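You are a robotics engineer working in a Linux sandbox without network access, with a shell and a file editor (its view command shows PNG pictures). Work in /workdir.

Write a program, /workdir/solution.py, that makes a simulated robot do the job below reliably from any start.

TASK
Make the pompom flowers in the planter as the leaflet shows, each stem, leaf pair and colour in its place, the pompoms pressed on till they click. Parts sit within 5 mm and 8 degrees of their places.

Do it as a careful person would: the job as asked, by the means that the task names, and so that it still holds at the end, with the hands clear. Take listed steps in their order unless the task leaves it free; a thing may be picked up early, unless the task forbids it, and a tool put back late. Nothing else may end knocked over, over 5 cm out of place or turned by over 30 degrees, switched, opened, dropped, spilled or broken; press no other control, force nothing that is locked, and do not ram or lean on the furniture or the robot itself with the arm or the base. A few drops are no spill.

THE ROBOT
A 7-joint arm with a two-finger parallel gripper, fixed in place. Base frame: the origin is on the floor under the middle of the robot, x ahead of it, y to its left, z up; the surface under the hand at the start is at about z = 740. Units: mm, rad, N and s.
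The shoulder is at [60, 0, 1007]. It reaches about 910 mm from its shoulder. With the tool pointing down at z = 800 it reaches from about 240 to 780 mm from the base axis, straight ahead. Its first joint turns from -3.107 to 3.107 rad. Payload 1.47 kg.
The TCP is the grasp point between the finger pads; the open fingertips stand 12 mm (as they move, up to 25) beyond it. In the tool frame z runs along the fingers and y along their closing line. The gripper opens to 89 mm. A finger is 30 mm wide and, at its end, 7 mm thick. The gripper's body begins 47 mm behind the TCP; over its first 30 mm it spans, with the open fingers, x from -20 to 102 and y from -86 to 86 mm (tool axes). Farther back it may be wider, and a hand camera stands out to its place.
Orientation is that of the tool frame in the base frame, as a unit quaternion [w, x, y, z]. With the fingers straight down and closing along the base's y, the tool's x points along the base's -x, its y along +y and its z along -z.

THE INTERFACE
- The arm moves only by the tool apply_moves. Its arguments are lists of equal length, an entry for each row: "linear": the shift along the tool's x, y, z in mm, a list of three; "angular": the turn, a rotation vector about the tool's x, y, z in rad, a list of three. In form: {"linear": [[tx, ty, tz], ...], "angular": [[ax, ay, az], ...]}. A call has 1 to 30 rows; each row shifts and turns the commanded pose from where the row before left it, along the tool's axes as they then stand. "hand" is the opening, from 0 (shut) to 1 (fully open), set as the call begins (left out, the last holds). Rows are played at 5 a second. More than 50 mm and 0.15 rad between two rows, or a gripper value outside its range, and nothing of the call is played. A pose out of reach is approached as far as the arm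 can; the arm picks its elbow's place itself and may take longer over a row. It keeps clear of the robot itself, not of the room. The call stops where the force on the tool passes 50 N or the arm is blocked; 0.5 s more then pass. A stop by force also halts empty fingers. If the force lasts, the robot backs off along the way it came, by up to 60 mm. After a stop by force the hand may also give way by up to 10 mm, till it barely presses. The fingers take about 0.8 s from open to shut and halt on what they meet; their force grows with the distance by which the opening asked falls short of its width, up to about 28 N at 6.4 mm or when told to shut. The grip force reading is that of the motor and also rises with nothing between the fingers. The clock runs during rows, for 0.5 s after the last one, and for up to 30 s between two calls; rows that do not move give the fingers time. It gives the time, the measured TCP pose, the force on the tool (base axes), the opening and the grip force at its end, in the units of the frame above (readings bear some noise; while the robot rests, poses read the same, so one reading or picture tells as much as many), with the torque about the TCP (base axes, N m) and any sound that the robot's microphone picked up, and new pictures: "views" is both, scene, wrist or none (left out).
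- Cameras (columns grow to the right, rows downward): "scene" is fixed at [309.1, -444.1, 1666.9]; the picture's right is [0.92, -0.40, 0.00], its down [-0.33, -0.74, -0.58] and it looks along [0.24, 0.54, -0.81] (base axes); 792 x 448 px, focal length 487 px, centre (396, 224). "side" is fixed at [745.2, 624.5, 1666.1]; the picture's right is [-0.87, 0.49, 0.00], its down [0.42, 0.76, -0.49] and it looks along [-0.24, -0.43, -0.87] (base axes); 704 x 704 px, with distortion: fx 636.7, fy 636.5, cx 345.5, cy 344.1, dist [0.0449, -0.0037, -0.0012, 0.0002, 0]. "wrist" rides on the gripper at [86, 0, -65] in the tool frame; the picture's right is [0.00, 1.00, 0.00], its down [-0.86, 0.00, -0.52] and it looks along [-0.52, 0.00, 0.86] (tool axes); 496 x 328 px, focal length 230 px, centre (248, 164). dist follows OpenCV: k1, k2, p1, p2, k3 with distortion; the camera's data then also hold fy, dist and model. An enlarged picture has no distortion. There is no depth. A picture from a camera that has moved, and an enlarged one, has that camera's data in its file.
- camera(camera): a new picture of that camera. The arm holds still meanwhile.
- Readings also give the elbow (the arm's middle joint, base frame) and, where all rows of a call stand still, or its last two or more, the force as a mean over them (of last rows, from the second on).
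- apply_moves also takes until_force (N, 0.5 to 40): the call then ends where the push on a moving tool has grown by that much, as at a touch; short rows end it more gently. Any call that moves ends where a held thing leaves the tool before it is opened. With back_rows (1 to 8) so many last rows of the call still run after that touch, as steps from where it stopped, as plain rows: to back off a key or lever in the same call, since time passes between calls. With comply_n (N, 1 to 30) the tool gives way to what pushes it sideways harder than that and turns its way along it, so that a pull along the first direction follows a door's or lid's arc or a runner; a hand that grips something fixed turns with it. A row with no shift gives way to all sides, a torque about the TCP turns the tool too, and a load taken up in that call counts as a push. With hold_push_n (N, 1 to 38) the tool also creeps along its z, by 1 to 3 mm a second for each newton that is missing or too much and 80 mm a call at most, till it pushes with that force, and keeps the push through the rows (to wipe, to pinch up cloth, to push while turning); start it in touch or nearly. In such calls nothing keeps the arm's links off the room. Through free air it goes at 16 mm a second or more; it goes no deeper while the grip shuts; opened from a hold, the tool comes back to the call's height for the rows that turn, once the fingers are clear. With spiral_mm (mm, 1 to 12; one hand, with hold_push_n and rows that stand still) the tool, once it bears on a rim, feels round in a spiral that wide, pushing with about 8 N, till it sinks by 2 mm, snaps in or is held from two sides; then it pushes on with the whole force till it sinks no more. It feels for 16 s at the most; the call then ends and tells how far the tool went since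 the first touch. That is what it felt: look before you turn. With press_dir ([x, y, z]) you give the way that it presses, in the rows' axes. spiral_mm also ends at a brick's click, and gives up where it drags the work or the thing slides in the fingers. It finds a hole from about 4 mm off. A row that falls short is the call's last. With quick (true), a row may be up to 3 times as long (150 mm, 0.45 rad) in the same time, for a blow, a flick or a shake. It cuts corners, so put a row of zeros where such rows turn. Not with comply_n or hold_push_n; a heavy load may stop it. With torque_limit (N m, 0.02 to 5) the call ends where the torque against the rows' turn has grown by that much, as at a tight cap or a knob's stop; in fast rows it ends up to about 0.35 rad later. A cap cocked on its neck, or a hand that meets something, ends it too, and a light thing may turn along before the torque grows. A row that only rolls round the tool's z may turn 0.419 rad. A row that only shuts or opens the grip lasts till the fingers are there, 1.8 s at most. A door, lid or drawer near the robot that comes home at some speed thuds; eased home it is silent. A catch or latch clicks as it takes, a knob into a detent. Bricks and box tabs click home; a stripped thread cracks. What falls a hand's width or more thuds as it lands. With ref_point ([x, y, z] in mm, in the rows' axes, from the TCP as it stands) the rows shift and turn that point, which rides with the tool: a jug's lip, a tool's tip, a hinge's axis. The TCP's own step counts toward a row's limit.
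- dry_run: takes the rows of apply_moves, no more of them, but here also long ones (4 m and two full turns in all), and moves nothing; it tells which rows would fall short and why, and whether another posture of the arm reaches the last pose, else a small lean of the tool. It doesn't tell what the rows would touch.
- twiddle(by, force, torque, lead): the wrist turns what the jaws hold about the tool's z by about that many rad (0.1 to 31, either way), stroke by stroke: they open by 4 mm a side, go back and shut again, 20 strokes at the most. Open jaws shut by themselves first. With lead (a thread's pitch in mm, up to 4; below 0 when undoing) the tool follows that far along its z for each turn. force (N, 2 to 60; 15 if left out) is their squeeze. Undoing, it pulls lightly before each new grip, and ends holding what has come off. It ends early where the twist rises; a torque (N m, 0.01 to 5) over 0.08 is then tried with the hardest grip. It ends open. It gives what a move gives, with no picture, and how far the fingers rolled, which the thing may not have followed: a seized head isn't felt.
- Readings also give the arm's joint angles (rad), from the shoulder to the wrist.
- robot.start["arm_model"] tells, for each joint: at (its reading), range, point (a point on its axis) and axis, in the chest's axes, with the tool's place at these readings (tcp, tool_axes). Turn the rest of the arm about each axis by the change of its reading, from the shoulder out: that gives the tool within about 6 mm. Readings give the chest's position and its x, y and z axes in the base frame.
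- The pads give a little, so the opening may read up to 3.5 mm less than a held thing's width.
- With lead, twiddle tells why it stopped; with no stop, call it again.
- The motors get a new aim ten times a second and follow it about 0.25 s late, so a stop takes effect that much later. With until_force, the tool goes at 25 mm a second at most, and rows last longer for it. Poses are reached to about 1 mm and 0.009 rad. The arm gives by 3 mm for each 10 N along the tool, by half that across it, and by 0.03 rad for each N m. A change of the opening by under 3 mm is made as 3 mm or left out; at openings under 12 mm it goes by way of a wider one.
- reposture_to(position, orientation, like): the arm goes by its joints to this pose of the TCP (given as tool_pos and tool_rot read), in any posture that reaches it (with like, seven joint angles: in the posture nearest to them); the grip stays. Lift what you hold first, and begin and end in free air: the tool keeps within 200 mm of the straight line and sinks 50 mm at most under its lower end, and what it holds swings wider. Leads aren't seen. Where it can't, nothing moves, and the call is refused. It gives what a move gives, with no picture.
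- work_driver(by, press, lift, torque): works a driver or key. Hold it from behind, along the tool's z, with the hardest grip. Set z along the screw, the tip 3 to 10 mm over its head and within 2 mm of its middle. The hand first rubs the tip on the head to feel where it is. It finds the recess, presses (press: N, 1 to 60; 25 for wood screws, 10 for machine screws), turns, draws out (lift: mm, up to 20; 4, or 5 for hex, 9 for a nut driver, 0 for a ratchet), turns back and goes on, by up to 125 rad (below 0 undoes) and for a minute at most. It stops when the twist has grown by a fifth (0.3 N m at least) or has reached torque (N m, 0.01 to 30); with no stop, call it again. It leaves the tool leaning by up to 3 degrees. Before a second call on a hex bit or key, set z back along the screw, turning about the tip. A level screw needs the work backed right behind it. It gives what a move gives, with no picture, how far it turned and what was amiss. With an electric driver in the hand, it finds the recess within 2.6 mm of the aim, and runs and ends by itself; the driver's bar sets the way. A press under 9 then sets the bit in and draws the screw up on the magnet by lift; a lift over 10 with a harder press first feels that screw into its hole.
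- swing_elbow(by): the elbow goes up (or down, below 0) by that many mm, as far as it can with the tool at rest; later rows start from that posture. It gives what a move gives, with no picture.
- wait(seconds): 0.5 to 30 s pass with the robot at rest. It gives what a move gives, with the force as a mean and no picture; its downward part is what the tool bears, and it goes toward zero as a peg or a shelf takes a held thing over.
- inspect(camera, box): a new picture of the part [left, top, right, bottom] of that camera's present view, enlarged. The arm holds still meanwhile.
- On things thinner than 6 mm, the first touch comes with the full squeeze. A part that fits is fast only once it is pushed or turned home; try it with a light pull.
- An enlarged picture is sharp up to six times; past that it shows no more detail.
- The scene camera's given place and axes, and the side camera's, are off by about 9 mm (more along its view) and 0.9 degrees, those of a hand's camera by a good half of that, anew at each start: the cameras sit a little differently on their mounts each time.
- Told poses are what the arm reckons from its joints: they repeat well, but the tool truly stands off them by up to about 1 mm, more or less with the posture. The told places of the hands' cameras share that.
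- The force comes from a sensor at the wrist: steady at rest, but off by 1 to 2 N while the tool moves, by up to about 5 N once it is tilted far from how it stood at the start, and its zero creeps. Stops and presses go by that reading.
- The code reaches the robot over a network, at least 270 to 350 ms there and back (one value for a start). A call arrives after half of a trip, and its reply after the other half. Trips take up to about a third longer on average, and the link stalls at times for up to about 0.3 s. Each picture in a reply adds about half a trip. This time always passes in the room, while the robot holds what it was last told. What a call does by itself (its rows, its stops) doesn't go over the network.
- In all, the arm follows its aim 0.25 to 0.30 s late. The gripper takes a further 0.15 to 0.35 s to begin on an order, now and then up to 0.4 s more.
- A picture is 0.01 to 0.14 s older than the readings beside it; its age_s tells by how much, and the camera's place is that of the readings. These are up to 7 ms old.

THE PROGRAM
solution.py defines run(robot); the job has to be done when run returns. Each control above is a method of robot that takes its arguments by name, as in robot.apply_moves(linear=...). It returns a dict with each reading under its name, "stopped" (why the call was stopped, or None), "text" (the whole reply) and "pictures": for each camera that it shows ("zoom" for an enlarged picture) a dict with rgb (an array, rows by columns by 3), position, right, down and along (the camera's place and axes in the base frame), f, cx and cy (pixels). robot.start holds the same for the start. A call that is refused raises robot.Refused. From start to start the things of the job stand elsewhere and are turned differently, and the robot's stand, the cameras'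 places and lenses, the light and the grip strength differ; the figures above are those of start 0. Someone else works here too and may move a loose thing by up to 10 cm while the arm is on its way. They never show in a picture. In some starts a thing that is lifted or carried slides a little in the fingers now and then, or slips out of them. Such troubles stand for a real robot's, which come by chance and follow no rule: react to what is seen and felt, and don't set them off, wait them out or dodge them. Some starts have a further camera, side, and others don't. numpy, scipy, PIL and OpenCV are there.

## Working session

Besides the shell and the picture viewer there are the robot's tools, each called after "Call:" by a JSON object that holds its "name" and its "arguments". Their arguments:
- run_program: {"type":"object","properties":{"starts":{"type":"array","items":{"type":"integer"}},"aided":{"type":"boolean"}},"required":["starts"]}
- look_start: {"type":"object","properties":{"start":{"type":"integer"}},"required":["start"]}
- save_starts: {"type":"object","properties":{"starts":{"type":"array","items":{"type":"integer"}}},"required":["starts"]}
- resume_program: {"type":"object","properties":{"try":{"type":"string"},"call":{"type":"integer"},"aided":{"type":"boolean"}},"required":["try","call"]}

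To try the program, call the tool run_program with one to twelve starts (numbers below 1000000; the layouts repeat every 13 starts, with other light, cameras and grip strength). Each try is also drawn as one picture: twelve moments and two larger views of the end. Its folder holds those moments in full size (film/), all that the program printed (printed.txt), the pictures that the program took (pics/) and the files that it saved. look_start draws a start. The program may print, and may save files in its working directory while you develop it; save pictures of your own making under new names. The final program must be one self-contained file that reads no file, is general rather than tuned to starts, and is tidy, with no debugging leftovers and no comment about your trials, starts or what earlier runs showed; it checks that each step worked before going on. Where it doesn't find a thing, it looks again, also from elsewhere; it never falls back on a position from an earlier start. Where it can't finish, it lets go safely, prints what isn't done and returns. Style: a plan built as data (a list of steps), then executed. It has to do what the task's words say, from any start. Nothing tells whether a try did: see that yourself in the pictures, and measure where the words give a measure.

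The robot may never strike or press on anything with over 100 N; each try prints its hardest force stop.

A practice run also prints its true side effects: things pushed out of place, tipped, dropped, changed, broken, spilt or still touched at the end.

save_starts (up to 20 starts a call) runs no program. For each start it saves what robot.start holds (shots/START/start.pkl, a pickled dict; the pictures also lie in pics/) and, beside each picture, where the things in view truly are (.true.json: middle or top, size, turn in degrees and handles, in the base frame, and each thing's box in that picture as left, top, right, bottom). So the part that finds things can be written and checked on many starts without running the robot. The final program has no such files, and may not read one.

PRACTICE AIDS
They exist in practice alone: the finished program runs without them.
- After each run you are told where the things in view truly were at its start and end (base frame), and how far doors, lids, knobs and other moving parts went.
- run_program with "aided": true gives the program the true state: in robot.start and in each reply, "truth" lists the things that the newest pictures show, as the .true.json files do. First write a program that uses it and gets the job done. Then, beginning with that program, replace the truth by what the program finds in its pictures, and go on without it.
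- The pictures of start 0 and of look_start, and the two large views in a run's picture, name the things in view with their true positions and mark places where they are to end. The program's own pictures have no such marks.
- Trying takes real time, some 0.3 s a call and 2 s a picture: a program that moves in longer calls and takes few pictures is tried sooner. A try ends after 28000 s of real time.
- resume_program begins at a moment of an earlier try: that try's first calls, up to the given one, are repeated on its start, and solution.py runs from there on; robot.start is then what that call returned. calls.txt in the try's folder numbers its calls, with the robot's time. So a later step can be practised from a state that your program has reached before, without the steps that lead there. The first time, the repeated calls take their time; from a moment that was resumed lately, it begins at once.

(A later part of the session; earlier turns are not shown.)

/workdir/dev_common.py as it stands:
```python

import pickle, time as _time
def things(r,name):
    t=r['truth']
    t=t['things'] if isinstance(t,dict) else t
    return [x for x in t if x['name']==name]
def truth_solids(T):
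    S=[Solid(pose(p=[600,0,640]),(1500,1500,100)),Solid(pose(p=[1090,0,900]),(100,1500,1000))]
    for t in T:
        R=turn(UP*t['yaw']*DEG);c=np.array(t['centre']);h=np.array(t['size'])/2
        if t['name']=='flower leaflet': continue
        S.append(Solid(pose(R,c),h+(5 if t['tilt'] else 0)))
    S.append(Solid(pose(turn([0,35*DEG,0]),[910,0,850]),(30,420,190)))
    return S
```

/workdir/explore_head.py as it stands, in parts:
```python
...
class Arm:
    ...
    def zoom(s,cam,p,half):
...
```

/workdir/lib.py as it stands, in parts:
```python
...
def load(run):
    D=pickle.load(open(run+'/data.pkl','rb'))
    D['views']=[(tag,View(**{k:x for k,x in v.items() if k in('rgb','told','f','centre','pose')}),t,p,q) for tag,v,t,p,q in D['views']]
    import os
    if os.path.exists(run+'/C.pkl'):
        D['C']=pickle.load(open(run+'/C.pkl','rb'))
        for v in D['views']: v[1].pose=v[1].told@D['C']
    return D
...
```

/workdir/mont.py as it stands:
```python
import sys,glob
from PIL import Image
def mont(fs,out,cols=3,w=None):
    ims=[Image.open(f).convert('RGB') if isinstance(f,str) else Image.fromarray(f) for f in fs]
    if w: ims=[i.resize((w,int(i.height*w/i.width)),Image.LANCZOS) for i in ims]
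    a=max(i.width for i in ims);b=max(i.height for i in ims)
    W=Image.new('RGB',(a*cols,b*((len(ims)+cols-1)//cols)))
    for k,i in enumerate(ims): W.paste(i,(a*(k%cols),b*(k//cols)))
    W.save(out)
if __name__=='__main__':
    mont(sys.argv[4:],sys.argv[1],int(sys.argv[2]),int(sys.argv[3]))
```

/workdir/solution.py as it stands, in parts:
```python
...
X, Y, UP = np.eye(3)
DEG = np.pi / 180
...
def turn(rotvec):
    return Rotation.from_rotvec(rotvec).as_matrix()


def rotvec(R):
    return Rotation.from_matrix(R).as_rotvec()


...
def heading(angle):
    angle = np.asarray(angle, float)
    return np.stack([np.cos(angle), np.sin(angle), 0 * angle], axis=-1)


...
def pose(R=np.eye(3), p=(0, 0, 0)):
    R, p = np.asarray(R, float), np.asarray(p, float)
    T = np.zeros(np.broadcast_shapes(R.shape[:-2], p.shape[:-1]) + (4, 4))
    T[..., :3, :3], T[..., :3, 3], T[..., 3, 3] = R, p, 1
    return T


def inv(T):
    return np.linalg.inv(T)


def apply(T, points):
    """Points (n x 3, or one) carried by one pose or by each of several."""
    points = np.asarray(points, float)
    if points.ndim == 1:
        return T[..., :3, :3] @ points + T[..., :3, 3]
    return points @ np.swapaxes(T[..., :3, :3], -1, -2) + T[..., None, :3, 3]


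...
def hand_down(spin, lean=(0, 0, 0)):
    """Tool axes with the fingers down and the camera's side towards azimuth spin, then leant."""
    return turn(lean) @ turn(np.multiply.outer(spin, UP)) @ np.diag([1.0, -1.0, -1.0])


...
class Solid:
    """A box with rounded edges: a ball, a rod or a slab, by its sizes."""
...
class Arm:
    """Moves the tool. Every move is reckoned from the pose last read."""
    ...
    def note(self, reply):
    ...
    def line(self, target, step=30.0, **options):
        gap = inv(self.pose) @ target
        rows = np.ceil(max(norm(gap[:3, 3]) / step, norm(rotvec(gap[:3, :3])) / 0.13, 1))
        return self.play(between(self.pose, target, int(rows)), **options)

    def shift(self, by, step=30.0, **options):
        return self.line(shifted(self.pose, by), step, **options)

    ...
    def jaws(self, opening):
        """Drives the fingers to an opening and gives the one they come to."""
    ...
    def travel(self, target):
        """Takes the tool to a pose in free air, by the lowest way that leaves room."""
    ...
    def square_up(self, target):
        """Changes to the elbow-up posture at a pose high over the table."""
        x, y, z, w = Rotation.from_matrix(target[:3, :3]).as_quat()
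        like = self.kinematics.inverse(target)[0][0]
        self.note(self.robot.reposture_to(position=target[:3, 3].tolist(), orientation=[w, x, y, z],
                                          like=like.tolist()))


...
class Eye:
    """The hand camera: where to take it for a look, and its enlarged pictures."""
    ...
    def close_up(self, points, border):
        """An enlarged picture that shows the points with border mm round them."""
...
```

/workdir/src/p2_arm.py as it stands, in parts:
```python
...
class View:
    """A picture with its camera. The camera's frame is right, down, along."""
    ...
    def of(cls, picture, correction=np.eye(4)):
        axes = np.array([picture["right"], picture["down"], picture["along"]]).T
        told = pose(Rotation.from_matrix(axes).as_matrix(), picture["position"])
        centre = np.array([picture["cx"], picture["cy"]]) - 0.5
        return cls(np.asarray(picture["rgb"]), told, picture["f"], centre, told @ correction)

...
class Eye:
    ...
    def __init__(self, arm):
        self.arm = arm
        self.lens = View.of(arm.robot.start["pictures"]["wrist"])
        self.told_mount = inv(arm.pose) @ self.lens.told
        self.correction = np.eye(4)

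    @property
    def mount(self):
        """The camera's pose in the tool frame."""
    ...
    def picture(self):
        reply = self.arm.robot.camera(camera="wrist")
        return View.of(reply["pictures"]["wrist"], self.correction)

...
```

```bash
cd /workdir
cat > dev_exp1.py <<'EOF'
def run(robot):
    T=robot.start['truth'];T=T['things'] if isinstance(T,dict) else T
    S=[truth_solids(T)]
    arm=Arm(robot,lambda:S[0]);eye=Eye(arm)
    arm.square_up(pose(hand_down(np.pi/2*np.sign(-arm.joints[6])),[480,arm.pose[1,3]*0.5,1060]))
    arm.travel(pose(hand_down(0),[500,100,950]))
    log=[]
    cmd=arm.pose.copy()
    def go(rows,**o):
        nonlocal cmd
        rows=np.array(rows,float)
        arm.note(robot.apply_moves(linear=rows[:,:3].tolist(),angular=rows[:,3:].tolist(),**o))
        for r in rows: cmd=cmd@pose(turn(r[3:]),r[:3])
        e=inv(cmd)@arm.pose
        log.append(np.r_[rows.sum(0)[:3],len(rows),e[:3,3],1000*rotvec(e[:3,:3]),arm.reply['t']])
    z=[0]*6
    for i in range(3): go([z])
    for i in range(4): go([[0,0,2,0,0,0]])
    for i in range(3): go([[0,0,.5,0,0,0]])
    for i in range(3): go([[0,0,-2,0,0,0]])
    for i in range(3): go([[0,0,1,0,0,0]]*5)
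    for i in range(3): go([[0,0,1,0,0,0]]*5,until_force=5)
    for i in range(3): go([[.3,0,0,0,0,0]])
    for i in range(3): go([[0,.3,0,0,0,0]])
    for i in range(2): go([[0,0,0,.003,0,0]])
    go([[0,0,-30,0,0,0]]);go([z]);go([z]);go([[0,0,30,0,0,0]]+[z]*2);go([z]);go([z]*5)
    np.set_printoptions(precision=2,suppress=True,linewidth=170)
    np.savetxt('log.txt',np.array(log),fmt='%7.2f')
    print(arm.reply['text'])
EOF
cat src/p1*.py src/p2*.py src/p4*.py dev_common.py dev_exp1.py > solution.py
```

```text
(no output)
```

Call:
{"name": "run_program", "arguments": {"starts": [0], "aided": true}}

```text
start 0: the program ran to its end; ended at 48 s after 35 calls; force stops 0; side effects: none; picture: runs/011_start0/film.png
truly, at the start (base frame, mm): wooden planter middle [526.0, 86.0, 765.0], turned 122.0 degrees; medium stem middle [562.0, 318.0, 807.0], turned -94.0 degrees; leaf pair middle [743.0, 449.0, 756.0], turned 7.0 degrees; long stem middle [729.0, 307.0, 823.0], turned -94.0 degrees; leaf pair middle [692.0, 344.0, 756.0], turned -2.0 degrees; short stem middle [674.0, 310.0, 790.0], turned -94.0 degrees; long stem middle [506.0, 322.0, 823.0], turned -94.0 degrees; leaf pair middle [665.0, 450.0, 756.0], turned -125.0 degrees; medium stem middle [618.0, 314.0, 807.0], turned -94.0 degrees; leaf pair middle [532.0, 475.0, 756.0], turned 65.0 degrees; pompom head middle [628.0, -302.0, 766.0], turned -179.0 degrees; pompom head middle [493.0, -206.0, 766.0], turned -6.0 degrees; pompom head middle [570.0, -257.0, 766.0], turned 18.0 degrees; pompom head middle [663.0, -205.0, 766.0], turned 95.0 degrees; pompom head middle [707.0, -302.0, 766.0], turned -151.0 degrees; stem board middle [622.0, 374.0, 754.0], turned -94.0 degrees
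truly, at the end (base frame, mm): wooden planter middle [526.0, 86.0, 765.0], turned 122.0 degrees; medium stem middle [562.0, 318.0, 807.0], turned -94.0 degrees; leaf pair middle [743.0, 449.0, 756.0], turned 7.0 degrees; long stem middle [729.0, 307.0, 823.0], turned -94.0 degrees; leaf pair middle [692.0, 344.0, 756.0], turned -2.0 degrees; short stem middle [674.0, 310.0, 790.0], turned -94.0 degrees; long stem middle [506.0, 322.0, 823.0], turned -94.0 degrees; leaf pair middle [665.0, 450.0, 756.0], turned -125.0 degrees; medium stem middle [618.0, 314.0, 807.0], turned -94.0 degrees; leaf pair middle [532.0, 475.0, 756.0], turned 65.0 degrees; pompom head middle [628.0, -302.0, 766.0], turned -179.0 degrees; pompom head middle [493.0, -206.0, 766.0], turned -6.0 degrees; pompom head middle [570.0, -257.0, 766.0], turned 18.0 degrees; pompom head middle [663.0, -205.0, 766.0], turned 95.0 degrees; pompom head middle [707.0, -302.0, 766.0], turned -151.0 degrees; stem board middle [622.0, 374.0, 754.0], turned -94.0 degrees
t: 47.7
tool_pos: [501.8, 98.9, 916.4]
tool_rot: [-0.001, 1.0, -0.001, 0.0]
wrist_force: [0.0, -0.1, 0.0]
mean force: [0.1, -0.01, 0.04]
wrist_torque: [0.01, -0.01, 0.0]
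opening: 88.8
gripper_force: 0.1
joint angles: [0.333, 0.002, -0.113, 2.192, 0.002, 0.948, 0.222]
elbow: [111.9, 12.1, 1300.1]
joints allow a turn about the tool's z of: [2.793, -3.142]
chest position: [0.0, -0.1, 1007.1]
chest axes: [[1.0, 0.0, 0.0], [0.0, 1.0, 0.0], [0.0, 0.0, 1.0]]
```

```bash
cd /workdir && cat runs/011_start0/log.txt
```

```text
   0.00    0.00    0.00    1.00    0.10   -0.00    0.10   -0.00    0.00   -2.00    7.70
   0.00    0.00    0.00    1.00    0.10   -0.00    0.10   -0.00    0.00   -2.00    8.80
   0.00    0.00    0.00    1.00    0.10   -0.00    0.10   -0.00    0.00   -2.00    9.80
   0.00    0.00    2.00    1.00    0.21    0.09    0.30   -0.00    0.00   -2.00   10.90
   0.00    0.00    2.00    1.00    0.32    0.09    0.20   -0.00    0.00   -2.00   11.90
   0.00    0.00    2.00    1.00    0.03    0.29    0.40   -0.00    0.00   -2.00   13.00
   0.00    0.00    2.00    1.00    0.03    0.28    0.20   -0.00    0.00   -2.00   14.00
   0.00    0.00    0.50    1.00    0.34    0.08    0.70   -0.00    0.00   -2.00   15.10
   0.00    0.00    0.50    1.00    0.34    0.08    0.10   -0.00    0.00   -2.00   16.10
   0.00    0.00    0.50    1.00    0.04    0.08    0.70   -0.00    0.00   -2.00   17.10
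   0.00    0.00   -2.00    1.00    0.53    0.28    0.30    0.00    2.00   -2.00   18.30
   0.00    0.00   -2.00    1.00    0.22    0.09    0.30    0.00    2.00   -2.00   19.40
   0.00    0.00   -2.00    1.00    0.22    0.19    0.30   -0.00    0.00   -2.00   20.40
   0.00    0.00    5.00    5.00   -0.06    0.28    0.30   -0.00    0.00   -2.00   22.30
   0.00    0.00    5.00    5.00   -0.04    0.17    1.00   -0.00    0.00   -2.00   24.10
   0.00    0.00    5.00    5.00   -0.02    0.46   -0.10   -0.00    0.00   -2.00   25.90
   0.00    0.00    5.00    5.00   -0.01    0.05    0.00   -0.00    0.00   -2.00   27.80
   0.00    0.00    5.00    5.00   -0.08    0.14    0.70   -0.00    0.00   -2.00   29.70
   0.00    0.00    5.00    5.00   -0.16    0.43    0.20   -0.00    0.00   -2.00   31.60
   0.30    0.00    0.00    1.00   -0.46    0.43    0.00   -0.00    0.00   -2.00   32.70
   0.30    0.00    0.00    1.00    0.14    0.53   -0.30   -0.00    0.00   -2.00   33.80
   0.30    0.00    0.00    1.00   -0.16    0.53   -0.30   -0.00    0.00   -2.00   34.90
   0.00    0.30    0.00    1.00   -0.16    0.23   -0.30   -0.00    0.00   -2.00   36.00
   0.00    0.30    0.00    1.00   -0.16   -0.07   -0.30   -0.00    0.00   -2.00   37.10
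   0.00    0.30    0.00    1.00   -0.16   -0.37   -0.30   -0.00    0.00   -2.00   38.20
   0.00    0.00    0.00    1.00   -0.16   -0.37   -0.30   -3.00   -0.00   -2.00   39.20
   0.00    0.00    0.00    1.00   -0.16   -0.37   -0.30   -6.00   -0.00   -2.00   40.30
   0.00    0.00  -30.00    1.00   -0.08    0.21    0.10   -4.00    1.99   -2.01   41.30
   0.00    0.00    0.00    1.00    0.02    0.21    0.50   -6.00   -0.00   -2.00   42.30
   0.00    0.00    0.00    1.00    0.02    0.21    0.40   -6.00   -0.00   -2.00   43.30
   0.00    0.00   30.00    3.00    0.54    0.23    0.30   -2.00    3.99   -2.02   44.80
   0.00    0.00    0.00    1.00    0.64    0.23    0.20   -2.00    3.99   -2.02   45.90
   0.00    0.00    0.00    5.00    0.64    0.23    0.20   -2.00    3.99   -2.02   47.70
```

```bash
cd /workdir && cat > dev_exp1.py <<'EOF'
def run(robot):
    T=robot.start['truth'];T=T['things'] if isinstance(T,dict) else T
    S=[truth_solids(T)]
    arm=Arm(robot,lambda:S[0]);eye=Eye(arm)
    arm.square_up(pose(hand_down(np.pi/2*np.sign(-arm.joints[6])),[480,arm.pose[1,3]*0.5,1060]))
    arm.travel(pose(hand_down(0),[500,100,950]))
    log=[]
    cmd=arm.pose.copy();q0=arm.joints;T0=arm.pose
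    def go(rows,**o):
        nonlocal cmd
        rows=np.array(rows,float)
        arm.note(robot.apply_moves(linear=rows[:,:3].tolist(),angular=rows[:,3:].tolist(),**o))
        for r in rows: cmd=cmd@pose(turn(r[3:]),r[:3])
        e=inv(T0)@arm.pose;c=inv(T0)@cmd
        log.append(np.r_[c[:3,3],1000*rotvec(c[:3,:3]),e[:3,3],1000*rotvec(e[:3,:3]),1000*(arm.joints-q0)])
    z=[0]*6
    for i in range(12): go([[0,0,.25,0,0,0]])
    for i in range(12): go([[0,.25,0,0,0,0]])
    for i in range(6): go([[0,-.25,0,0,0,0]])
    for i in range(12): go([[0,0,0,.002,0,0]])
    for i in range(6): go([[0,0,0,-.002,0,0]])
    for i in range(8): go([[0,0,0,0,.002,0]])
    np.savetxt('log.txt',np.array(log),fmt='%5.1f')
    p=robot.camera(camera='wrist')['pictures']['wrist'];print({k:v for k,v in p.items() if k!='rgb'})
EOF
cat src/p1*.py src/p2*.py src/p4*.py dev_common.py dev_exp1.py > solution.py
```

```text
(no output)
```

Call:
{"name": "run_program", "arguments": {"starts": [0], "aided": true}}

```text
start 0: the program ran to its end; ended at 67 s after 59 calls; force stops 0; side effects: none; picture: runs/012_start0/film.png
truly, at the start (base frame, mm): wooden planter middle [526.0, 86.0, 765.0], turned 122.0 degrees; medium stem middle [562.0, 318.0, 807.0], turned -94.0 degrees; leaf pair middle [743.0, 449.0, 756.0], turned 7.0 degrees; long stem middle [729.0, 307.0, 823.0], turned -94.0 degrees; leaf pair middle [692.0, 344.0, 756.0], turned -2.0 degrees; short stem middle [674.0, 310.0, 790.0], turned -94.0 degrees; long stem middle [506.0, 322.0, 823.0], turned -94.0 degrees; leaf pair middle [665.0, 450.0, 756.0], turned -125.0 degrees; medium stem middle [618.0, 314.0, 807.0], turned -94.0 degrees; leaf pair middle [532.0, 475.0, 756.0], turned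 65.0 degrees; pompom head middle [628.0, -302.0, 766.0], turned -179.0 degrees; pompom head middle [493.0, -206.0, 766.0], turned -6.0 degrees; pompom head middle [570.0, -257.0, 766.0], turned 18.0 degrees; pompom head middle [663.0, -205.0, 766.0], turned 95.0 degrees; pompom head middle [707.0, -302.0, 766.0], turned -151.0 degrees; stem board middle [622.0, 374.0, 754.0], turned -94.0 degrees
truly, at the end (base frame, mm): wooden planter middle [526.0, 86.0, 765.0], turned 122.0 degrees; medium stem middle [562.0, 318.0, 807.0], turned -94.0 degrees; leaf pair middle [743.0, 449.0, 756.0], turned 7.0 degrees; long stem middle [729.0, 307.0, 823.0], turned -94.0 degrees; leaf pair middle [692.0, 344.0, 756.0], turned -2.0 degrees; short stem middle [674.0, 310.0, 790.0], turned -94.0 degrees; long stem middle [506.0, 322.0, 823.0], turned -94.0 degrees; leaf pair middle [665.0, 450.0, 756.0], turned -125.0 degrees; medium stem middle [618.0, 314.0, 807.0], turned -94.0 degrees; leaf pair middle [532.0, 475.0, 756.0], turned 65.0 degrees; pompom head middle [628.0, -302.0, 766.0], turned -179.0 degrees; pompom head middle [493.0, -206.0, 766.0], turned -6.0 degrees; pompom head middle [570.0, -257.0, 766.0], turned 18.0 degrees; pompom head middle [663.0, -205.0, 766.0], turned 95.0 degrees; pompom head middle [707.0, -302.0, 766.0], turned -151.0 degrees; stem board middle [622.0, 374.0, 754.0], turned -94.0 degrees
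{'position': array([ 585.1,   98.6, 1012.4]), 'right': array([-0.0018, -0.9999, -0.0117]), 'down': array([-0.8617, -0.0044,  0.5074]), 'along': array([-0.5075,  0.011 , -0.8617]), 'f': 230.4, 'cx': 248.0, 'cy': 164.0, 'age_s': 0.02}
```

```bash
cd /workdir && cat runs/012_start0/log.txt
```

```text
  0.0   0.0   0.2   0.0  -0.0  -0.0  -0.1  -0.0   0.2   0.0  -0.0  -0.0   0.0   0.0   0.0   0.0   0.0   0.0   0.0
  0.0  -0.0   0.5   0.0  -0.0  -0.0  -0.1  -0.0   0.2   0.0  -0.0  -0.0   0.0   0.0   0.0   0.0   0.0   0.0   0.0
  0.0  -0.0   0.7   0.0  -0.0  -0.0  -0.2   0.5   1.2   0.0  -0.0  -0.0   0.0   0.0   0.0   1.0   0.0  -4.0   0.0
  0.0   0.0   1.0   0.0  -0.0  -0.0  -0.2   0.4   1.0   0.0  -0.0  -0.0   0.0   0.0   0.0   1.0   0.0  -4.0   0.0
  0.0   0.0   1.2   0.0  -0.0  -0.0  -0.2   0.4   1.1   0.0  -0.0  -0.0   0.0   0.0   0.0   1.0   0.0  -4.0   0.0
  0.0  -0.0   1.5   0.0  -0.0  -0.0  -0.2   0.4   1.1   0.0  -0.0  -0.0   0.0   0.0   0.0   1.0   0.0  -4.0   0.0
  0.0   0.0   1.7   0.0  -0.0  -0.0  -0.2   0.4   1.1   0.0  -0.0  -0.0   0.0   0.0   0.0   1.0   0.0  -4.0   0.0
  0.0   0.0   2.0   0.0  -0.0  -0.0  -0.1   0.5   2.2   0.0  -0.0  -0.0   0.0   1.0   0.0   3.0   0.0  -7.0   0.0
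  0.0   0.0   2.2   0.0  -0.0  -0.0  -0.1   0.4   2.2   0.0  -0.0  -0.0   0.0   1.0   0.0   3.0   0.0  -5.0   0.0
  0.0   0.0   2.5   0.0  -0.0  -0.0  -0.1   0.5   2.2   0.0  -0.0  -0.0   0.0   1.0   0.0   3.0   0.0  -5.0   0.0
  0.0   0.0   2.7   0.0  -0.0  -0.0  -0.1   0.5   2.2   0.0  -0.0  -0.0   0.0   1.0   0.0   3.0   0.0  -5.0   0.0
  0.0   0.0   3.0   0.0  -0.0  -0.0  -0.1   0.5   2.2   0.0  -0.0  -0.0   0.0   1.0   0.0   3.0   0.0  -5.0   0.0
  0.0   0.2   3.0   0.0  -0.0  -0.0  -0.1   0.4   2.2   0.0  -0.0  -0.0   0.0   1.0   0.0   3.0   0.0  -5.0   0.0
  0.0   0.5   3.0   0.0  -0.0  -0.0  -0.1   0.4   2.2   0.0  -0.0  -0.0   0.0   1.0   0.0   3.0   0.0  -5.0   0.0
  0.0   0.8   3.0   0.0  -0.0  -0.0  -0.1   0.4   2.2   0.0  -0.0  -0.0   0.0   1.0   0.0   3.0   0.0  -5.0   0.0
  0.0   1.0   3.0   0.0  -0.0  -0.0  -0.1   0.5   2.2   0.0  -0.0  -0.0   0.0   1.0   0.0   3.0   0.0  -5.0   0.0
  0.0   1.3   3.0   0.0  -0.0  -0.0  -0.6   1.4   1.9   0.0  -0.0  -0.0  -2.0   0.0   0.0   7.0   0.0  -7.0  -2.0
  0.0   1.5   3.0   0.0  -0.0  -0.0  -0.6   1.3   2.0   0.0  -0.0  -0.0  -2.0   0.0   0.0   7.0   0.0  -7.0  -2.0
  0.0   1.8   3.0   0.0  -0.0  -0.0  -0.6   1.3   2.0   0.0  -0.0  -0.0  -2.0   0.0   0.0   7.0   0.0  -7.0  -2.0
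  0.0   2.0   3.0   0.0  -0.0  -0.0   0.5   1.6   2.1   0.0  -0.0  -0.0  -2.0   3.0  -1.0   3.0   0.0  -5.0  -4.0
  0.0   2.2   3.0   0.0  -0.0  -0.0   0.4   1.5   2.0   0.0  -0.0  -0.0  -2.0   1.0  -1.0   3.0   0.0  -5.0  -4.0
  0.0   2.5   3.0   0.0  -0.0  -0.0   0.0   2.6   2.0   0.0  -0.0  -0.0  -4.0   0.0  -1.0   5.0   0.0  -7.0  -6.0
  0.0   2.7   3.0   0.0  -0.0  -0.0   0.0   2.5   2.1   0.0  -0.0  -0.0  -4.0   0.0  -1.0   5.0   0.0  -7.0  -6.0
  0.0   3.0   3.0   0.0  -0.0  -0.0   0.0   2.5   2.1   0.0  -0.0  -0.0  -4.0   0.0  -1.0   5.0   0.0  -7.0  -6.0
  0.0   2.7   3.0   0.0  -0.0  -0.0   0.0   2.5   2.1   0.0  -0.0  -0.0  -4.0   0.0  -1.0   5.0   0.0  -7.0  -6.0
  0.0   2.5   3.0   0.0  -0.0  -0.0   0.0   2.5   2.1   0.0  -0.0  -0.0  -4.0   0.0  -1.0   5.0   0.0  -7.0  -6.0
  0.0   2.2   3.0   0.0  -0.0  -0.0   0.0   2.5   2.1   0.0  -0.0  -0.0  -4.0   0.0  -1.0   5.0   0.0  -7.0  -6.0
  0.0   2.0   3.0   0.0  -0.0  -0.0   0.0   2.5   2.1   0.0  -0.0  -0.0  -4.0   0.0  -1.0   5.0   0.0  -7.0  -6.0
  0.0   1.8   3.0   0.0  -0.0  -0.0   0.4   1.5   2.1   0.0  -0.0  -0.0  -2.0   1.0  -1.0   3.0   0.0  -5.0  -4.0
  0.0   1.5   3.0   0.0  -0.0  -0.0   0.4   1.5   2.1   0.0  -0.0  -0.0  -2.0   1.0  -1.0   3.0   0.0  -5.0  -4.0
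  0.0   1.5   3.0   2.0  -0.0  -0.0   0.4   1.5   2.1   0.0  -0.0  -0.0  -2.0   1.0  -1.0   3.0   0.0  -5.0  -4.0
  0.0   1.5   3.0   4.0  -0.0  -0.0   0.4   1.5   2.1   0.0  -0.0  -0.0  -2.0   1.0  -1.0   3.0   0.0  -5.0  -4.0
  0.0   1.5   3.0   6.0  -0.0  -0.0   0.4   1.5   2.1   0.0  -0.0  -0.0  -2.0   1.0  -1.0   3.0   0.0  -5.0  -4.0
  0.0   1.5   3.0   8.0  -0.0  -0.0  -0.2   1.3   2.5  10.0   4.0  -0.0  -4.0  -4.0  -1.0  12.0   7.0 -16.0  -9.0
  0.0   1.5   3.0  10.0  -0.0  -0.0  -0.3   1.2   2.9  10.0   4.0  -0.0  -4.0  -4.0  -1.0  12.0   7.0 -16.0  -9.0
  0.0   1.5   3.0  12.0  -0.0  -0.0  -0.3   1.2   2.9  10.0   4.0  -0.0  -4.0  -4.0  -1.0  12.0   7.0 -16.0  -9.0
  0.0   1.5   3.0  14.0  -0.0  -0.0  -0.3   1.2   2.9  10.0   4.0  -0.0  -4.0  -4.0  -1.0  12.0   7.0 -16.0  -9.0
  0.0   1.5   3.0  16.0  -0.0  -0.0  -0.3   1.2   2.9  10.0   4.0  -0.0  -4.0  -4.0  -1.0  12.0   7.0 -16.0  -9.0
  0.0   1.5   3.0  18.0  -0.0   0.0  -0.4   1.4   2.9  18.0   8.0  -0.0  -5.0  -7.0  -3.0  19.0  15.0 -23.0 -16.0
  0.0   1.5   3.0  20.0  -0.0  -0.0  -0.3   1.3   2.9  16.0   8.0  -0.0  -5.0  -7.0  -3.0  17.0  14.0 -23.0 -16.0
  0.0   1.5   3.0  22.0  -0.0  -0.0  -0.3   1.3   2.9  16.0   8.0  -0.0  -5.0  -7.0  -3.0  17.0  14.0 -23.0 -16.0
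  0.0   1.5   3.0  24.0  -0.0  -0.0  -0.3   1.3   2.9  16.0   8.0  -0.0  -5.0  -7.0  -3.0  17.0  14.0 -23.0 -16.0
  0.0   1.5   3.0  22.0  -0.0  -0.0  -0.3   1.3   2.9  16.0   8.0  -0.0  -5.0  -7.0  -3.0  17.0  14.0 -23.0 -16.0
  0.0   1.5   3.0  20.0  -0.0  -0.0  -0.3   1.3   2.9  16.0   8.0  -0.0  -5.0  -7.0  -3.0  17.0  14.0 -23.0 -16.0
  0.0   1.5   3.0  18.0  -0.0  -0.0  -0.3   1.3   2.9  16.0   8.0  -0.0  -5.0  -7.0  -3.0  17.0  14.0 -23.0 -16.0
  0.0   1.5   3.0  16.0  -0.0  -0.0  -0.3   1.3   2.9  16.0   8.0  -0.0  -5.0  -7.0  -3.0  17.0  14.0 -23.0 -16.0
  0.0   1.5   3.0  14.0  -0.0  -0.0  -0.3   1.3   2.9  16.0   8.0  -0.0  -5.0  -7.0  -3.0  17.0  14.0 -23.0 -16.0
  0.0   1.5   3.0  12.0  -0.0  -0.0  -0.2   1.2   2.9  10.0   4.0  -0.0  -4.0  -2.0  -1.0  12.0   7.0 -16.0  -9.0
  0.0   1.5   3.0  12.0   2.0   0.0  -0.3   1.2   2.9  10.0   4.0  -0.0  -4.0  -4.0  -1.0  12.0   7.0 -16.0  -9.0
  0.0   1.5   3.0  12.0   4.0   0.0  -0.3   1.2   2.9  10.0   4.0  -0.0  -4.0  -4.0  -1.0  12.0   7.0 -16.0  -9.0
  0.0   1.5   3.0  12.0   6.0   0.0  -0.3   1.2   2.9  10.0   4.0  -0.0  -4.0  -4.0  -1.0  12.0   7.0 -16.0  -9.0
  0.0   1.5   3.0  12.0   8.0   0.0  -0.5   1.4   2.9  12.0  16.0  -0.0  -4.0 -13.0  -1.0  26.0   8.0 -31.0  -9.0
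  0.0   1.5   3.0  12.0  10.0   0.1  -0.4   1.3   2.9  12.0  16.0  -0.0  -4.0 -13.0  -1.0  26.0   8.0 -31.0  -9.0
  0.0   1.5   3.0  12.0  12.0   0.1  -0.4   1.3   2.9  12.0  16.0  -0.0  -4.0 -13.0  -1.0  26.0   8.0 -31.0  -9.0
  0.0   1.5   3.0  12.0  14.0   0.1  -0.4   1.3   2.9  12.0  16.0  -0.0  -4.0 -13.0  -1.0  26.0   8.0 -31.0  -9.0
  0.0   1.5   3.0  12.0  16.0   0.1  -0.4   1.3   2.9  12.0  16.0  -0.0  -4.0 -13.0  -1.0  26.0   8.0 -31.0  -9.0
```

```bash
cd /workdir
cat > dev_exp1.py <<'EOF'
def run(robot):
    T=robot.start['truth'];T=T['things'] if isinstance(T,dict) else T
    S=[truth_solids(T)]
    arm=Arm(robot,lambda:S[0]);eye=Eye(arm)
    arm.square_up(pose(hand_down(np.pi/2*np.sign(-arm.joints[6])),[480,arm.pose[1,3]*0.5,1060]))
    out=open('log.txt','w')
    def say(tag):
        r=arm.reply;print(tag,np.round(arm.pose[:3,3],1),'F',np.round(arm.force,1),'op',arm.opening,r.get('gripper_force'),(r['stopped'] or '')[:30],'|',[l for l in r['text'].split('\n') if 'ound' in l or 'click' in l or 'heard' in l],file=out,flush=True)
    def truth(name):
        r=robot.camera(camera='scene');print([(t['centre'],t['yaw'],t['tilt']) for t in things(r,name)],file=out)
    P=[t for t in T if t['name']=='wooden planter'][0];pc=np.array(P['centre'])+[0,0,25];ax=heading(P['yaw']*DEG)
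    def ease(own,target):
        for hgt,g in ((8,1),(5,.6),(2,.5)):
            e=target+UP*hgt-apply(arm.pose,own);arm.shift(e*[g,g,1])
    def stem(xy,top,k,L):
        arm.jaws(40)
        R=hand_down(0)
        arm.travel(pose(R,[*xy,top+45]))
        arm.line(pose(R,[*xy,top-20]));arm.line(pose(R,[*xy,top-30]));arm.jaws(0);say('grip')
        own=apply(inv(arm.pose),[*xy,746])
        arm.shift(UP*140)
        h=pc+ax*62*k
        arm.line(pose(R,[h[0],h[1],790+L-30+60]))
        arm.line(pose(R,[h[0],h[1],790+L-30+30]))
        eye.close_up([h,apply(arm.pose,own)],20)
        ease(own,h);say('over')
        arm.shift(-UP*30,2,until_force=6);say('in');print('depth',790-apply(arm.pose,own)[2],file=out)
        arm.jaws(40);arm.shift(UP*70)
        return h
    h1=stem((562,318),868,2,122);truth('medium stem')
    h2=stem((506,322),901,1,155);truth('long stem')
    S[0]=truth_solids([t for t in T if t['centre'][:2] not in ([562,318],[506,322])])+[Solid(pose(p=[*h[:2],850]),(0,0,70),5) for h in (h1,h2)]
    def leaf(xy,yaw,h,top,sh):
        R=hand_down(yaw*DEG);arm.jaws(45)
        arm.travel(pose(R,[*xy,820]));arm.line(pose(R,[*xy,780]));arm.line(pose(R,[*xy,773]));arm.jaws(0);say('leafgrip')
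        own=apply(inv(arm.pose),[*xy,746]);arm.shift(UP*60)
        eye.close_up(apply(arm.pose,own),45)
        R=hand_down(-23*DEG)
        arm.travel(pose(R,[h[0],h[1],top+27+45]));eye.close_up([apply(arm.pose,own),[h[0],h[1],top]],40)
        ease(own,np.r_[h[:2],top])
        for i in range(6):
            arm.shift(-UP*7,2,until_force=4);say('slide')
        arm.jaws(45);say('open');truth('leaf pair');arm.shift(UP*100);eye.close_up([h[0],h[1],sh],60)
    leaf((532,475),65,h1,888,824.5)
    leaf((665,450),55,h2,921,837.5)
    def pompom(xy,h,top,bypress):
        R=hand_down(0);arm.jaws(70)
        arm.travel(pose(R,[*xy,830]));arm.line(pose(R,[*xy,780]));arm.line(pose(R,[*xy,772.5]))
        for o in (48,44,41,38,35,0): arm.jaws(o);say('pomgrip')
        own=apply(inv(arm.pose),[*xy,746]);arm.shift(UP*60);eye.close_up(apply(arm.pose,own)-20*UP,45)
        R=hand_down(32*DEG)
        arm.travel(pose(R,[h[0],h[1],top+27+45]));eye.close_up([apply(arm.pose,own),[h[0],h[1],top]],40)
        ease(own,np.r_[h[:2],top]);say('over')
        arm.shift(-UP*20,1,until_force=3);say('touch')
        if bypress:
            arm.jaws(70);arm.shift(UP*60);truth('pompom head');arm.jaws(0);arm.line(pose(R,[h[0],h[1],top+41+25+3]));arm.shift(-UP*20,1,until_force=3);say('touch')
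        for i in range(12):
            arm.shift(-UP*1.5);say('press')
            if arm.force[2]>38:break
        arm.shift(UP*arm.force[2]*.3);say('back')
        if not bypress: arm.shift(UP*3);say('pull');arm.jaws(70)
        arm.shift(UP*70);truth('pompom head');eye.close_up([h[0],h[1],top],60)
    pompom((493,-206),h2,921,False)
    pompom((570,-257),h1,888,True)
EOF
cat src/p1*.py src/p2*.py src/p4*.py dev_common.py dev_exp1.py > solution.py
```

```text
(no output)
```

Call:
{"name": "run_program", "arguments": {"starts": [0], "aided": true}}

```text
start 0: the program crashed; ended at 101 s after 66 calls; force stops 0; side effects: none; picture: runs/013_start0/film.png
truly, at the start (base frame, mm): wooden planter middle [526.0, 86.0, 765.0], turned 122.0 degrees; medium stem middle [562.0, 318.0, 807.0], turned -94.0 degrees; leaf pair middle [743.0, 449.0, 756.0], turned 7.0 degrees; long stem middle [729.0, 307.0, 823.0], turned -94.0 degrees; leaf pair middle [692.0, 344.0, 756.0], turned -2.0 degrees; short stem middle [674.0, 310.0, 790.0], turned -94.0 degrees; long stem middle [506.0, 322.0, 823.0], turned -94.0 degrees; leaf pair middle [665.0, 450.0, 756.0], turned -125.0 degrees; medium stem middle [618.0, 314.0, 807.0], turned -94.0 degrees; leaf pair middle [532.0, 475.0, 756.0], turned 65.0 degrees; pompom head middle [628.0, -302.0, 766.0], turned -179.0 degrees; pompom head middle [493.0, -206.0, 766.0], turned -6.0 degrees; pompom head middle [570.0, -257.0, 766.0], turned 18.0 degrees; pompom head middle [663.0, -205.0, 766.0], turned 95.0 degrees; pompom head middle [707.0, -302.0, 766.0], turned -151.0 degrees; stem board middle [622.0, 374.0, 754.0], turned -94.0 degrees
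truly, at the end (base frame, mm): wooden planter middle [526.0, 86.0, 765.0], turned 122.0 degrees; medium stem middle [459.0, 191.0, 827.0], turned -95.0 degrees; leaf pair middle [743.0, 449.0, 756.0], turned 7.0 degrees; long stem middle [729.0, 307.0, 823.0], turned -94.0 degrees; leaf pair middle [692.0, 344.0, 756.0], turned -2.0 degrees; short stem middle [673.0, 311.0, 790.0], turned -94.0 degrees; long stem middle [493.0, 139.0, 843.0], turned -96.0 degrees; leaf pair middle [665.0, 450.0, 756.0], turned -125.0 degrees; medium stem middle [618.0, 314.0, 807.0], turned -94.0 degrees; leaf pair middle [459.0, 191.0, 834.0], turned -19.0 degrees; pompom head middle [628.0, -302.0, 766.0], turned -179.0 degrees; pompom head middle [493.0, -206.0, 766.0], turned -6.0 degrees; pompom head middle [570.0, -257.0, 766.0], turned 18.0 degrees; pompom head middle [663.0, -205.0, 766.0], turned 95.0 degrees; pompom head middle [707.0, -302.0, 766.0], turned -151.0 degrees; stem board middle [622.0, 374.0, 754.0], turned -94.0 degrees
Traceback (most recent call last):
  File "solution.py", line 649, in run
    leaf((665,450),55,h2,921,837.5)
    ~~~~^^^^^^^^^^^^^^^^^^^^^^^^^^^
  File "solution.py", line 639, in leaf
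    arm.travel(pose(R,[*xy,820]));arm.line(pose(R,[*xy,780]));arm.line(pose(R,[*xy,773]));arm.jaws(0);say('leafgrip')
    ~~~~~~~~~~^^^^^^^^^^^^^^^^^^^
  File "solution.py", line 343, in travel
    raise Trouble("a pose is out of reach")
<run_path>.Trouble: a pose is out of reach
```

```bash
cd /workdir && cat runs/013_start0/log.txt
```

```text
grip [562.2 318.1 839.3] F [ 0.  -0.1 -0.1] op 8.0 27.6  | []
over [460.4 192.3 885. ] F [-0.1  0.1  0.4] op 8.0 27.8  | []
in [461.  191.3 859. ] F [0.1 0.2 0.2] op 8.0 27.7 stopped in row 15: the force o | []
depth 24.29772101372896
[([460.0, 191.0, 827.0], -95.0, 0), ([618.0, 314.0, 807.0], -94.0, 0)]
grip [505.8 321.6 871.2] F [ 0.2 -0.2  0.1] op 8.0 27.8  | []
over [493.5 138.9 917.4] F [0.2 0.1 0.2] op 8.0 27.7  | []
in [494.4 138.8 891.2] F [-0.1 -0.4  0.7] op 8.0 27.9 stopped in row 15: the force o | []
depth 23.999543387273434
[([729.0, 307.0, 823.0], -94.0, 0), ([492.0, 139.0, 844.0], -96.0, 0)]
leafgrip [532.4 475.8 773.4] F [ 0.1  0.1 -0.1] op 16.8 28.1  | []
slide [461.3 190.7 910.3] F [ 0.1 -0.2  0. ] op 16.8 28.0  | []
slide [461.5 190.9 903.5] F [ 0.   0.1 -0.1] op 16.8 27.8  | []
slide [460.9 190.8 896.6] F [ 0.1 -0.1  0.3] op 16.8 28.1  | []
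slide [461.  190.9 889.3] F [0.2 0.  0. ] op 16.8 28.1  | []
slide [461.4 190.8 882.6] F [0.  0.  0.1] op 16.8 28.1  | []
slide [461.5 190.9 876.3] F [0.1 0.  0.1] op 16.8 28.0  | []
open [461.3 190.7 876.2] F [0.1 0.  0. ] op 44.7 0.1  | []
[([743.0, 449.0, 756.0], 7.0, 0), ([692.0, 344.0, 756.0], -2.0, 0), ([665.0, 450.0, 756.0], -125.0, 0), ([459.0, 191.0, 834.0], -19.0, 1)]
```

```bash
cd /workdir && tail -4 runs/013_start0/calls.txt && python - <<'EOF'
s=open('dev_exp1.py').read()
s=s.replace("    arm.square_up(pose(hand_down(np.pi/2*np.sign(-arm.joints[6])),[480,arm.pose[1,3]*0.5,1060]))\n","")
s=s.replace("T=robot.start['truth'];T=T['things'] if isinstance(T,dict) else T","T=pickle.load(open('/workdir/runs/009_start0/data.pkl','rb'))['truth'] if 0 else TRUTH")
s=s.replace("h1=stem((562,318),868,2,122);truth('medium stem')","h1=pc+ax*124")
s=s.replace("h2=stem((506,322),901,1,155);truth('long stem')","h2=pc+ax*62")
s=s.replace("    leaf((532,475),65,h1,888,824.5)\n    leaf((665,450),55,h2,921,837.5)\n","")
import pickle
T=pickle.load(open('/workdir/runs/009_start0/data.pkl','rb'))['truth']
open('dev_exp2.py','w').write('TRUTH='+repr(T)+'\n'+s)
EOF
cat src/p1*.py src/p2*.py src/p4*.py dev_common.py dev_exp2.py > solution.py
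```

```text
63 98.3 s apply_moves
64 98.7 s inspect
65 99.9 s apply_moves
66 100.9 s apply_moves
```

Call:
{"name": "resume_program", "arguments": {"try": "013_start0", "call": 66, "aided": true}}

```text
start 0: the program crashed; ended at 101 s after 0 calls; force stops 0; side effects: none; picture: runs/014_start0/film.png
truly, at the start (base frame, mm): wooden planter middle [526.0, 86.0, 765.0], turned 122.0 degrees; medium stem middle [562.0, 318.0, 807.0], turned -94.0 degrees; leaf pair middle [743.0, 449.0, 756.0], turned 7.0 degrees; long stem middle [729.0, 307.0, 823.0], turned -94.0 degrees; leaf pair middle [692.0, 344.0, 756.0], turned -2.0 degrees; short stem middle [674.0, 310.0, 790.0], turned -94.0 degrees; long stem middle [506.0, 322.0, 823.0], turned -94.0 degrees; leaf pair middle [665.0, 450.0, 756.0], turned -125.0 degrees; medium stem middle [618.0, 314.0, 807.0], turned -94.0 degrees; leaf pair middle [532.0, 475.0, 756.0], turned 65.0 degrees; pompom head middle [628.0, -302.0, 766.0], turned -179.0 degrees; pompom head middle [493.0, -206.0, 766.0], turned -6.0 degrees; pompom head middle [570.0, -257.0, 766.0], turned 18.0 degrees; pompom head middle [663.0, -205.0, 766.0], turned 95.0 degrees; pompom head middle [707.0, -302.0, 766.0], turned -151.0 degrees; stem board middle [622.0, 374.0, 754.0], turned -94.0 degrees
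truly, at the end (base frame, mm): wooden planter middle [526.0, 86.0, 765.0], turned 122.0 degrees; medium stem middle [459.0, 191.0, 827.0], turned -95.0 degrees; leaf pair middle [743.0, 449.0, 756.0], turned 7.0 degrees; long stem middle [729.0, 307.0, 823.0], turned -94.0 degrees; leaf pair middle [692.0, 344.0, 756.0], turned -2.0 degrees; short stem middle [673.0, 311.0, 790.0], turned -94.0 degrees; long stem middle [493.0, 139.0, 843.0], turned -96.0 degrees; leaf pair middle [665.0, 450.0, 756.0], turned -125.0 degrees; medium stem middle [618.0, 314.0, 807.0], turned -94.0 degrees; leaf pair middle [459.0, 191.0, 834.0], turned -19.0 degrees; pompom head middle [628.0, -302.0, 766.0], turned -179.0 degrees; pompom head middle [493.0, -206.0, 766.0], turned -6.0 degrees; pompom head middle [570.0, -257.0, 766.0], turned 18.0 degrees; pompom head middle [663.0, -205.0, 766.0], turned 95.0 degrees; pompom head middle [707.0, -302.0, 766.0], turned -151.0 degrees; stem board middle [622.0, 374.0, 754.0], turned -94.0 degrees
Traceback (most recent call last):
  File "solution.py", line 609, in run
    arm=Arm(robot,lambda:S[0]);eye=Eye(arm)
                                   ~~~^^^^^
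  File "solution.py", line 429, in __init__
    self.lens = View.of(arm.robot.start["pictures"]["wrist"])
                        ~~~~~~~~~~~~~~~~~~~~~~~~~~~^^^^^^^^^
KeyError: 'wrist'
```

```bash
cd /workdir && cat runs/014*/log.txt; ls runs/014*/pics
```

```text
cat: 'runs/014*/log.txt': No such file or directory
ls: cannot access 'runs/014*/pics': No such file or directory
```

```bash
cd /workdir && python - <<'EOF'
s=open('src/p2_arm.py').read()
s=s.replace('''        self.lens = View.of(arm.robot.start["pictures"]["wrist"])
        self.told_mount = inv(arm.pose) @ self.lens.told
        self.correction = np.eye(4)
''','''        self.correction = np.eye(4)
        self.lens = self.picture()
        self.told_mount = inv(arm.pose) @ self.lens.told
''')
open('src/p2_arm.py','w').write(s)
EOF
cat src/p1*.py src/p2*.py src/p4*.py dev_common.py dev_exp2.py > solution.py
```

```text
(no output)
```

Call:
{"name": "resume_program", "arguments": {"try": "013_start0", "call": 66, "aided": true}}

```text
start 0: the program ran to its end; ended at 229 s after 94 calls; force stops 0; side effects: none; picture: runs/015_start0/film.png
truly, at the start (base frame, mm): wooden planter middle [526.0, 86.0, 765.0], turned 122.0 degrees; medium stem middle [562.0, 318.0, 807.0], turned -94.0 degrees; leaf pair middle [743.0, 449.0, 756.0], turned 7.0 degrees; long stem middle [729.0, 307.0, 823.0], turned -94.0 degrees; leaf pair middle [692.0, 344.0, 756.0], turned -2.0 degrees; short stem middle [674.0, 310.0, 790.0], turned -94.0 degrees; long stem middle [506.0, 322.0, 823.0], turned -94.0 degrees; leaf pair middle [665.0, 450.0, 756.0], turned -125.0 degrees; medium stem middle [618.0, 314.0, 807.0], turned -94.0 degrees; leaf pair middle [532.0, 475.0, 756.0],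 turned 65.0 degrees; pompom head middle [628.0, -302.0, 766.0], turned -179.0 degrees; pompom head middle [493.0, -206.0, 766.0], turned -6.0 degrees; pompom head middle [570.0, -257.0, 766.0], turned 18.0 degrees; pompom head middle [663.0, -205.0, 766.0], turned 95.0 degrees; pompom head middle [707.0, -302.0, 766.0], turned -151.0 degrees; stem board middle [622.0, 374.0, 754.0], turned -94.0 degrees
truly, at the end (base frame, mm): wooden planter middle [526.0, 86.0, 765.0], turned 122.0 degrees; medium stem middle [460.0, 191.0, 827.0], turned -95.0 degrees; leaf pair middle [743.0, 449.0, 756.0], turned 7.0 degrees; long stem middle [729.0, 307.0, 823.0], turned -94.0 degrees; leaf pair middle [692.0, 344.0, 756.0], turned -2.0 degrees; short stem middle [673.0, 311.0, 790.0], turned -94.0 degrees; long stem middle [493.0, 138.0, 843.0], turned -104.0 degrees; leaf pair middle [665.0, 450.0, 756.0], turned -125.0 degrees; medium stem middle [618.0, 314.0, 807.0], turned -94.0 degrees; leaf pair middle [460.0, 191.0, 834.0], turned -17.0 degrees; pompom head middle [628.0, -302.0, 766.0], turned -179.0 degrees; pompom head middle [493.0, 138.0, 928.0], turned 18.0 degrees; pompom head middle [460.0, 191.0, 895.0], turned 48.0 degrees; pompom head middle [663.0, -205.0, 766.0], turned 95.0 degrees; pompom head middle [707.0, -302.0, 766.0], turned -151.0 degrees; stem board middle [622.0, 374.0, 754.0], turned -94.0 degrees
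```

```bash
cd /workdir && cat runs/015*/log.txt; ls runs/015*/pics
```

```text
pomgrip [ 493.  -205.9  773.2] F [ 0.1 -0.1  0. ] op 48.1 0.1  | []
pomgrip [ 493.  -205.8  773.2] F [ 0.  -0.2  0.2] op 44.1 0.1  | []
pomgrip [ 493.  -205.8  773.2] F [ 0.1 -0.1  0.1] op 40.7 0.5  | []
pomgrip [ 493.  -205.9  773.3] F [ 0.  -0.1  0.1] op 40.7 16.0  | []
pomgrip [ 493.  -205.9  773.3] F [ 0.  -0.2  0.1] op 40.7 16.2  | []
pomgrip [ 493.  -205.9  773.4] F [ 0.1 -0.1  0.3] op 40.7 26.4  | []
over [493.6 138.4 949.8] F [ 0.1 -0.2  0.2] op 40.7 26.9  | []
touch [494.1 139.2 936.4] F [ 0.1 -0.3  0.9] op 40.7 26.9 stopped in row 17: the force o | []
press [494.5 139.4 936.1] F [ 0.  -0.3  3.1] op 40.7 27.0  | []
press [494.1 139.2 936. ] F [ 0.2 -0.3  4.6] op 40.7 26.9  | []
press [494.4 139.2 935.1] F [ 0.1 -0.2  5. ] op 40.7 27.0  | ['heard: snap']
press [494.8 139.6 935.2] F [-0.3 -0.5  7.8] op 40.7 27.0  | []
press [495.6 139.8 935. ] F [-0.2 -0.2  9.2] op 40.7 27.2  | []
press [495.8 139.7 934.9] F [ 0.2 -0.1 11.7] op 40.7 27.4  | []
press [496.1 139.5 934.1] F [ 0.1 -0.1 12.5] op 40.7 27.0  | []
press [496.  139.7 932.3] F [ 0.2 -0.2 12.2] op 40.7 26.9  | []
press [496.2 139.7 932.2] F [ 0.  -0.1 13.9] op 40.7 26.9  | []
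press [495.9 140.2 930.1] F [ 0.1 -0.1 14. ] op 40.3 26.2  | []
press [496.9 140.  930. ] F [-0.1  0.  15.1] op 40.3 26.4  | []
press [496.7 139.9 928.4] F [ 0.2 -0.1 15.6] op 40.3 27.0  | []
back [495.3 139.6 928.3] F [ 0.8 -0.3  8.1] op 40.3 25.8  | []
pull [494.4 139.3 928.3] F [ 0.7 -0.3  3.8] op 40.3 26.1  | []
[([628.0, -302.0, 766.0], -179.0, 0), ([492.0, 139.0, 928.0], 20.0, 0), ([570.0, -257.0, 766.0], 18.0, 0), ([663.0, -205.0, 766.0], 95.0, 0), ([707.0, -302.0, 766.0], -151.0, 0)]
pomgrip [ 569.9 -256.3  772.1] F [ 0.2 -0.3  0. ] op 48.1 0.0  | []
pomgrip [ 569.9 -256.5  772. ] F [ 0.3 -0.4  0.1] op 44.1 0.0  | []
pomgrip [ 569.9 -256.5  772. ] F [ 0.2 -0.4  0.1] op 41.2 0.1  | []
pomgrip [ 570.  -256.6  773.1] F [-0.4 -0.1  2.5] op 40.3 18.1  | []
pomgrip [ 570.  -256.6  773.1] F [-0.2 -0.2  2.6] op 40.3 18.1  | []
pomgrip [ 570.1 -256.6  773.1] F [-0.5 -0.1  2.7] op 40.3 27.5  | []
over [460.8 191.5 917.6] F [ 0.3 -0.2  0.1] op 40.3 27.5  | []
touch [461.4 191.9 912.5] F [ 0.3 -0.2  1.2] op 40.3 27.4 stopped in row 8: the force on | []
[([628.0, -302.0, 766.0], -179.0, 0), ([493.0, 139.0, 928.0], 18.0, 0), ([459.0, 191.0, 897.0], 48.0, 0), ([663.0, -205.0, 766.0], 95.0, 0), ([707.0, -302.0, 766.0], -151.0, 0)]
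touch [461.  191.7 941.4] F [ 0.1 -0.2  1.1] op 0.0 21.8 stopped in row 20: the force o | []
press [461.5 191.2 940.9] F [ 0.1 -0.5  4.1] op 0.0 21.4  | []
press [461.3 191.8 940.8] F [ 0.  -0.3  5.4] op 0.0 21.6  | []
press [462.  191.3 940.8] F [ 0.2 -0.2  6.4] op 0.0 21.9  | []
press [462.2 191.8 940. ] F [-0.1 -0.3  8.5] op 0.0 22.1  | ['heard: snap']
press [462.5 191.8 939.9] F [ 0.  -0.4  9.5] op 0.0 21.6  | []
press [462.8 192.6 939.7] F [-0.2 -0.5 12.6] op 0.0 21.7  | []
press [463.3 192.2 939.9] F [-0.2 -0.4 14.1] op 0.0 21.8  | []
press [463.5 192.4 939.9] F [-0.3 -0.3 15.6] op 0.0 22.5  | []
press [463.6 192.7 939.9] F [-0.4 -0.3 18.5] op 0.0 22.1  | []
press [464.8 192.6 939.9] F [-0.5 -0.4 21.4] op 0.0 22.0  | []
press [464.9 193.1 939.9] F [-0.7 -0.4 22.6] op 0.0 21.9  | []
press [465.7 193.5 939.7] F [-0.6 -0.3 25.5] op 0.0 21.9  | []
back [463.2 192.4 939.6] F [ 0.1 -0.2 14. ] op 0.0 22.2  | []
[([628.0, -302.0, 766.0], -179.0, 0), ([493.0, 138.0, 928.0], 18.0, 0), ([460.0, 191.0, 895.0], 48.0, 0), ([663.0, -205.0, 766.0], 95.0, 0), ([707.0, -302.0, 766.0], -151.0, 0)]
086_wrist.json
086_wrist.png
108_zoom.json
108_zoom.png
111_zoom.json
111_zoom.png
136_scene.json
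136_scene.png
137_zoom.json
137_zoom.png
158_zoom.json
158_zoom.png
161_zoom.json
161_zoom.png
170_scene.json
170_scene.png
191_scene.json
191_scene.png
192_zoom.json
192_zoom.png
```

```bash
cd /workdir && python - <<'EOF'
from mont import mont
import cv2,glob
fs=sorted(glob.glob('runs/013_start0/pics/*zoom.png'))+sorted(glob.glob('runs/015_start0/pics/*zoom.png'))
print(fs)
mont([cv2.imread(f)[...,::-1] for f in fs[:9]],'v/a.png',3)
EOF
```

```text
['runs/013_start0/pics/015_zoom.png', 'runs/013_start0/pics/039_zoom.png', 'runs/013_start0/pics/059_zoom.png', 'runs/013_start0/pics/062_zoom.png', 'runs/013_start0/pics/079_zoom.png', 'runs/015_start0/pics/108_zoom.png', 'runs/015_start0/pics/111_zoom.png', 'runs/015_start0/pics/137_zoom.png', 'runs/015_start0/pics/158_zoom.png', 'runs/015_start0/pics/161_zoom.png', 'runs/015_start0/pics/192_zoom.png']
```

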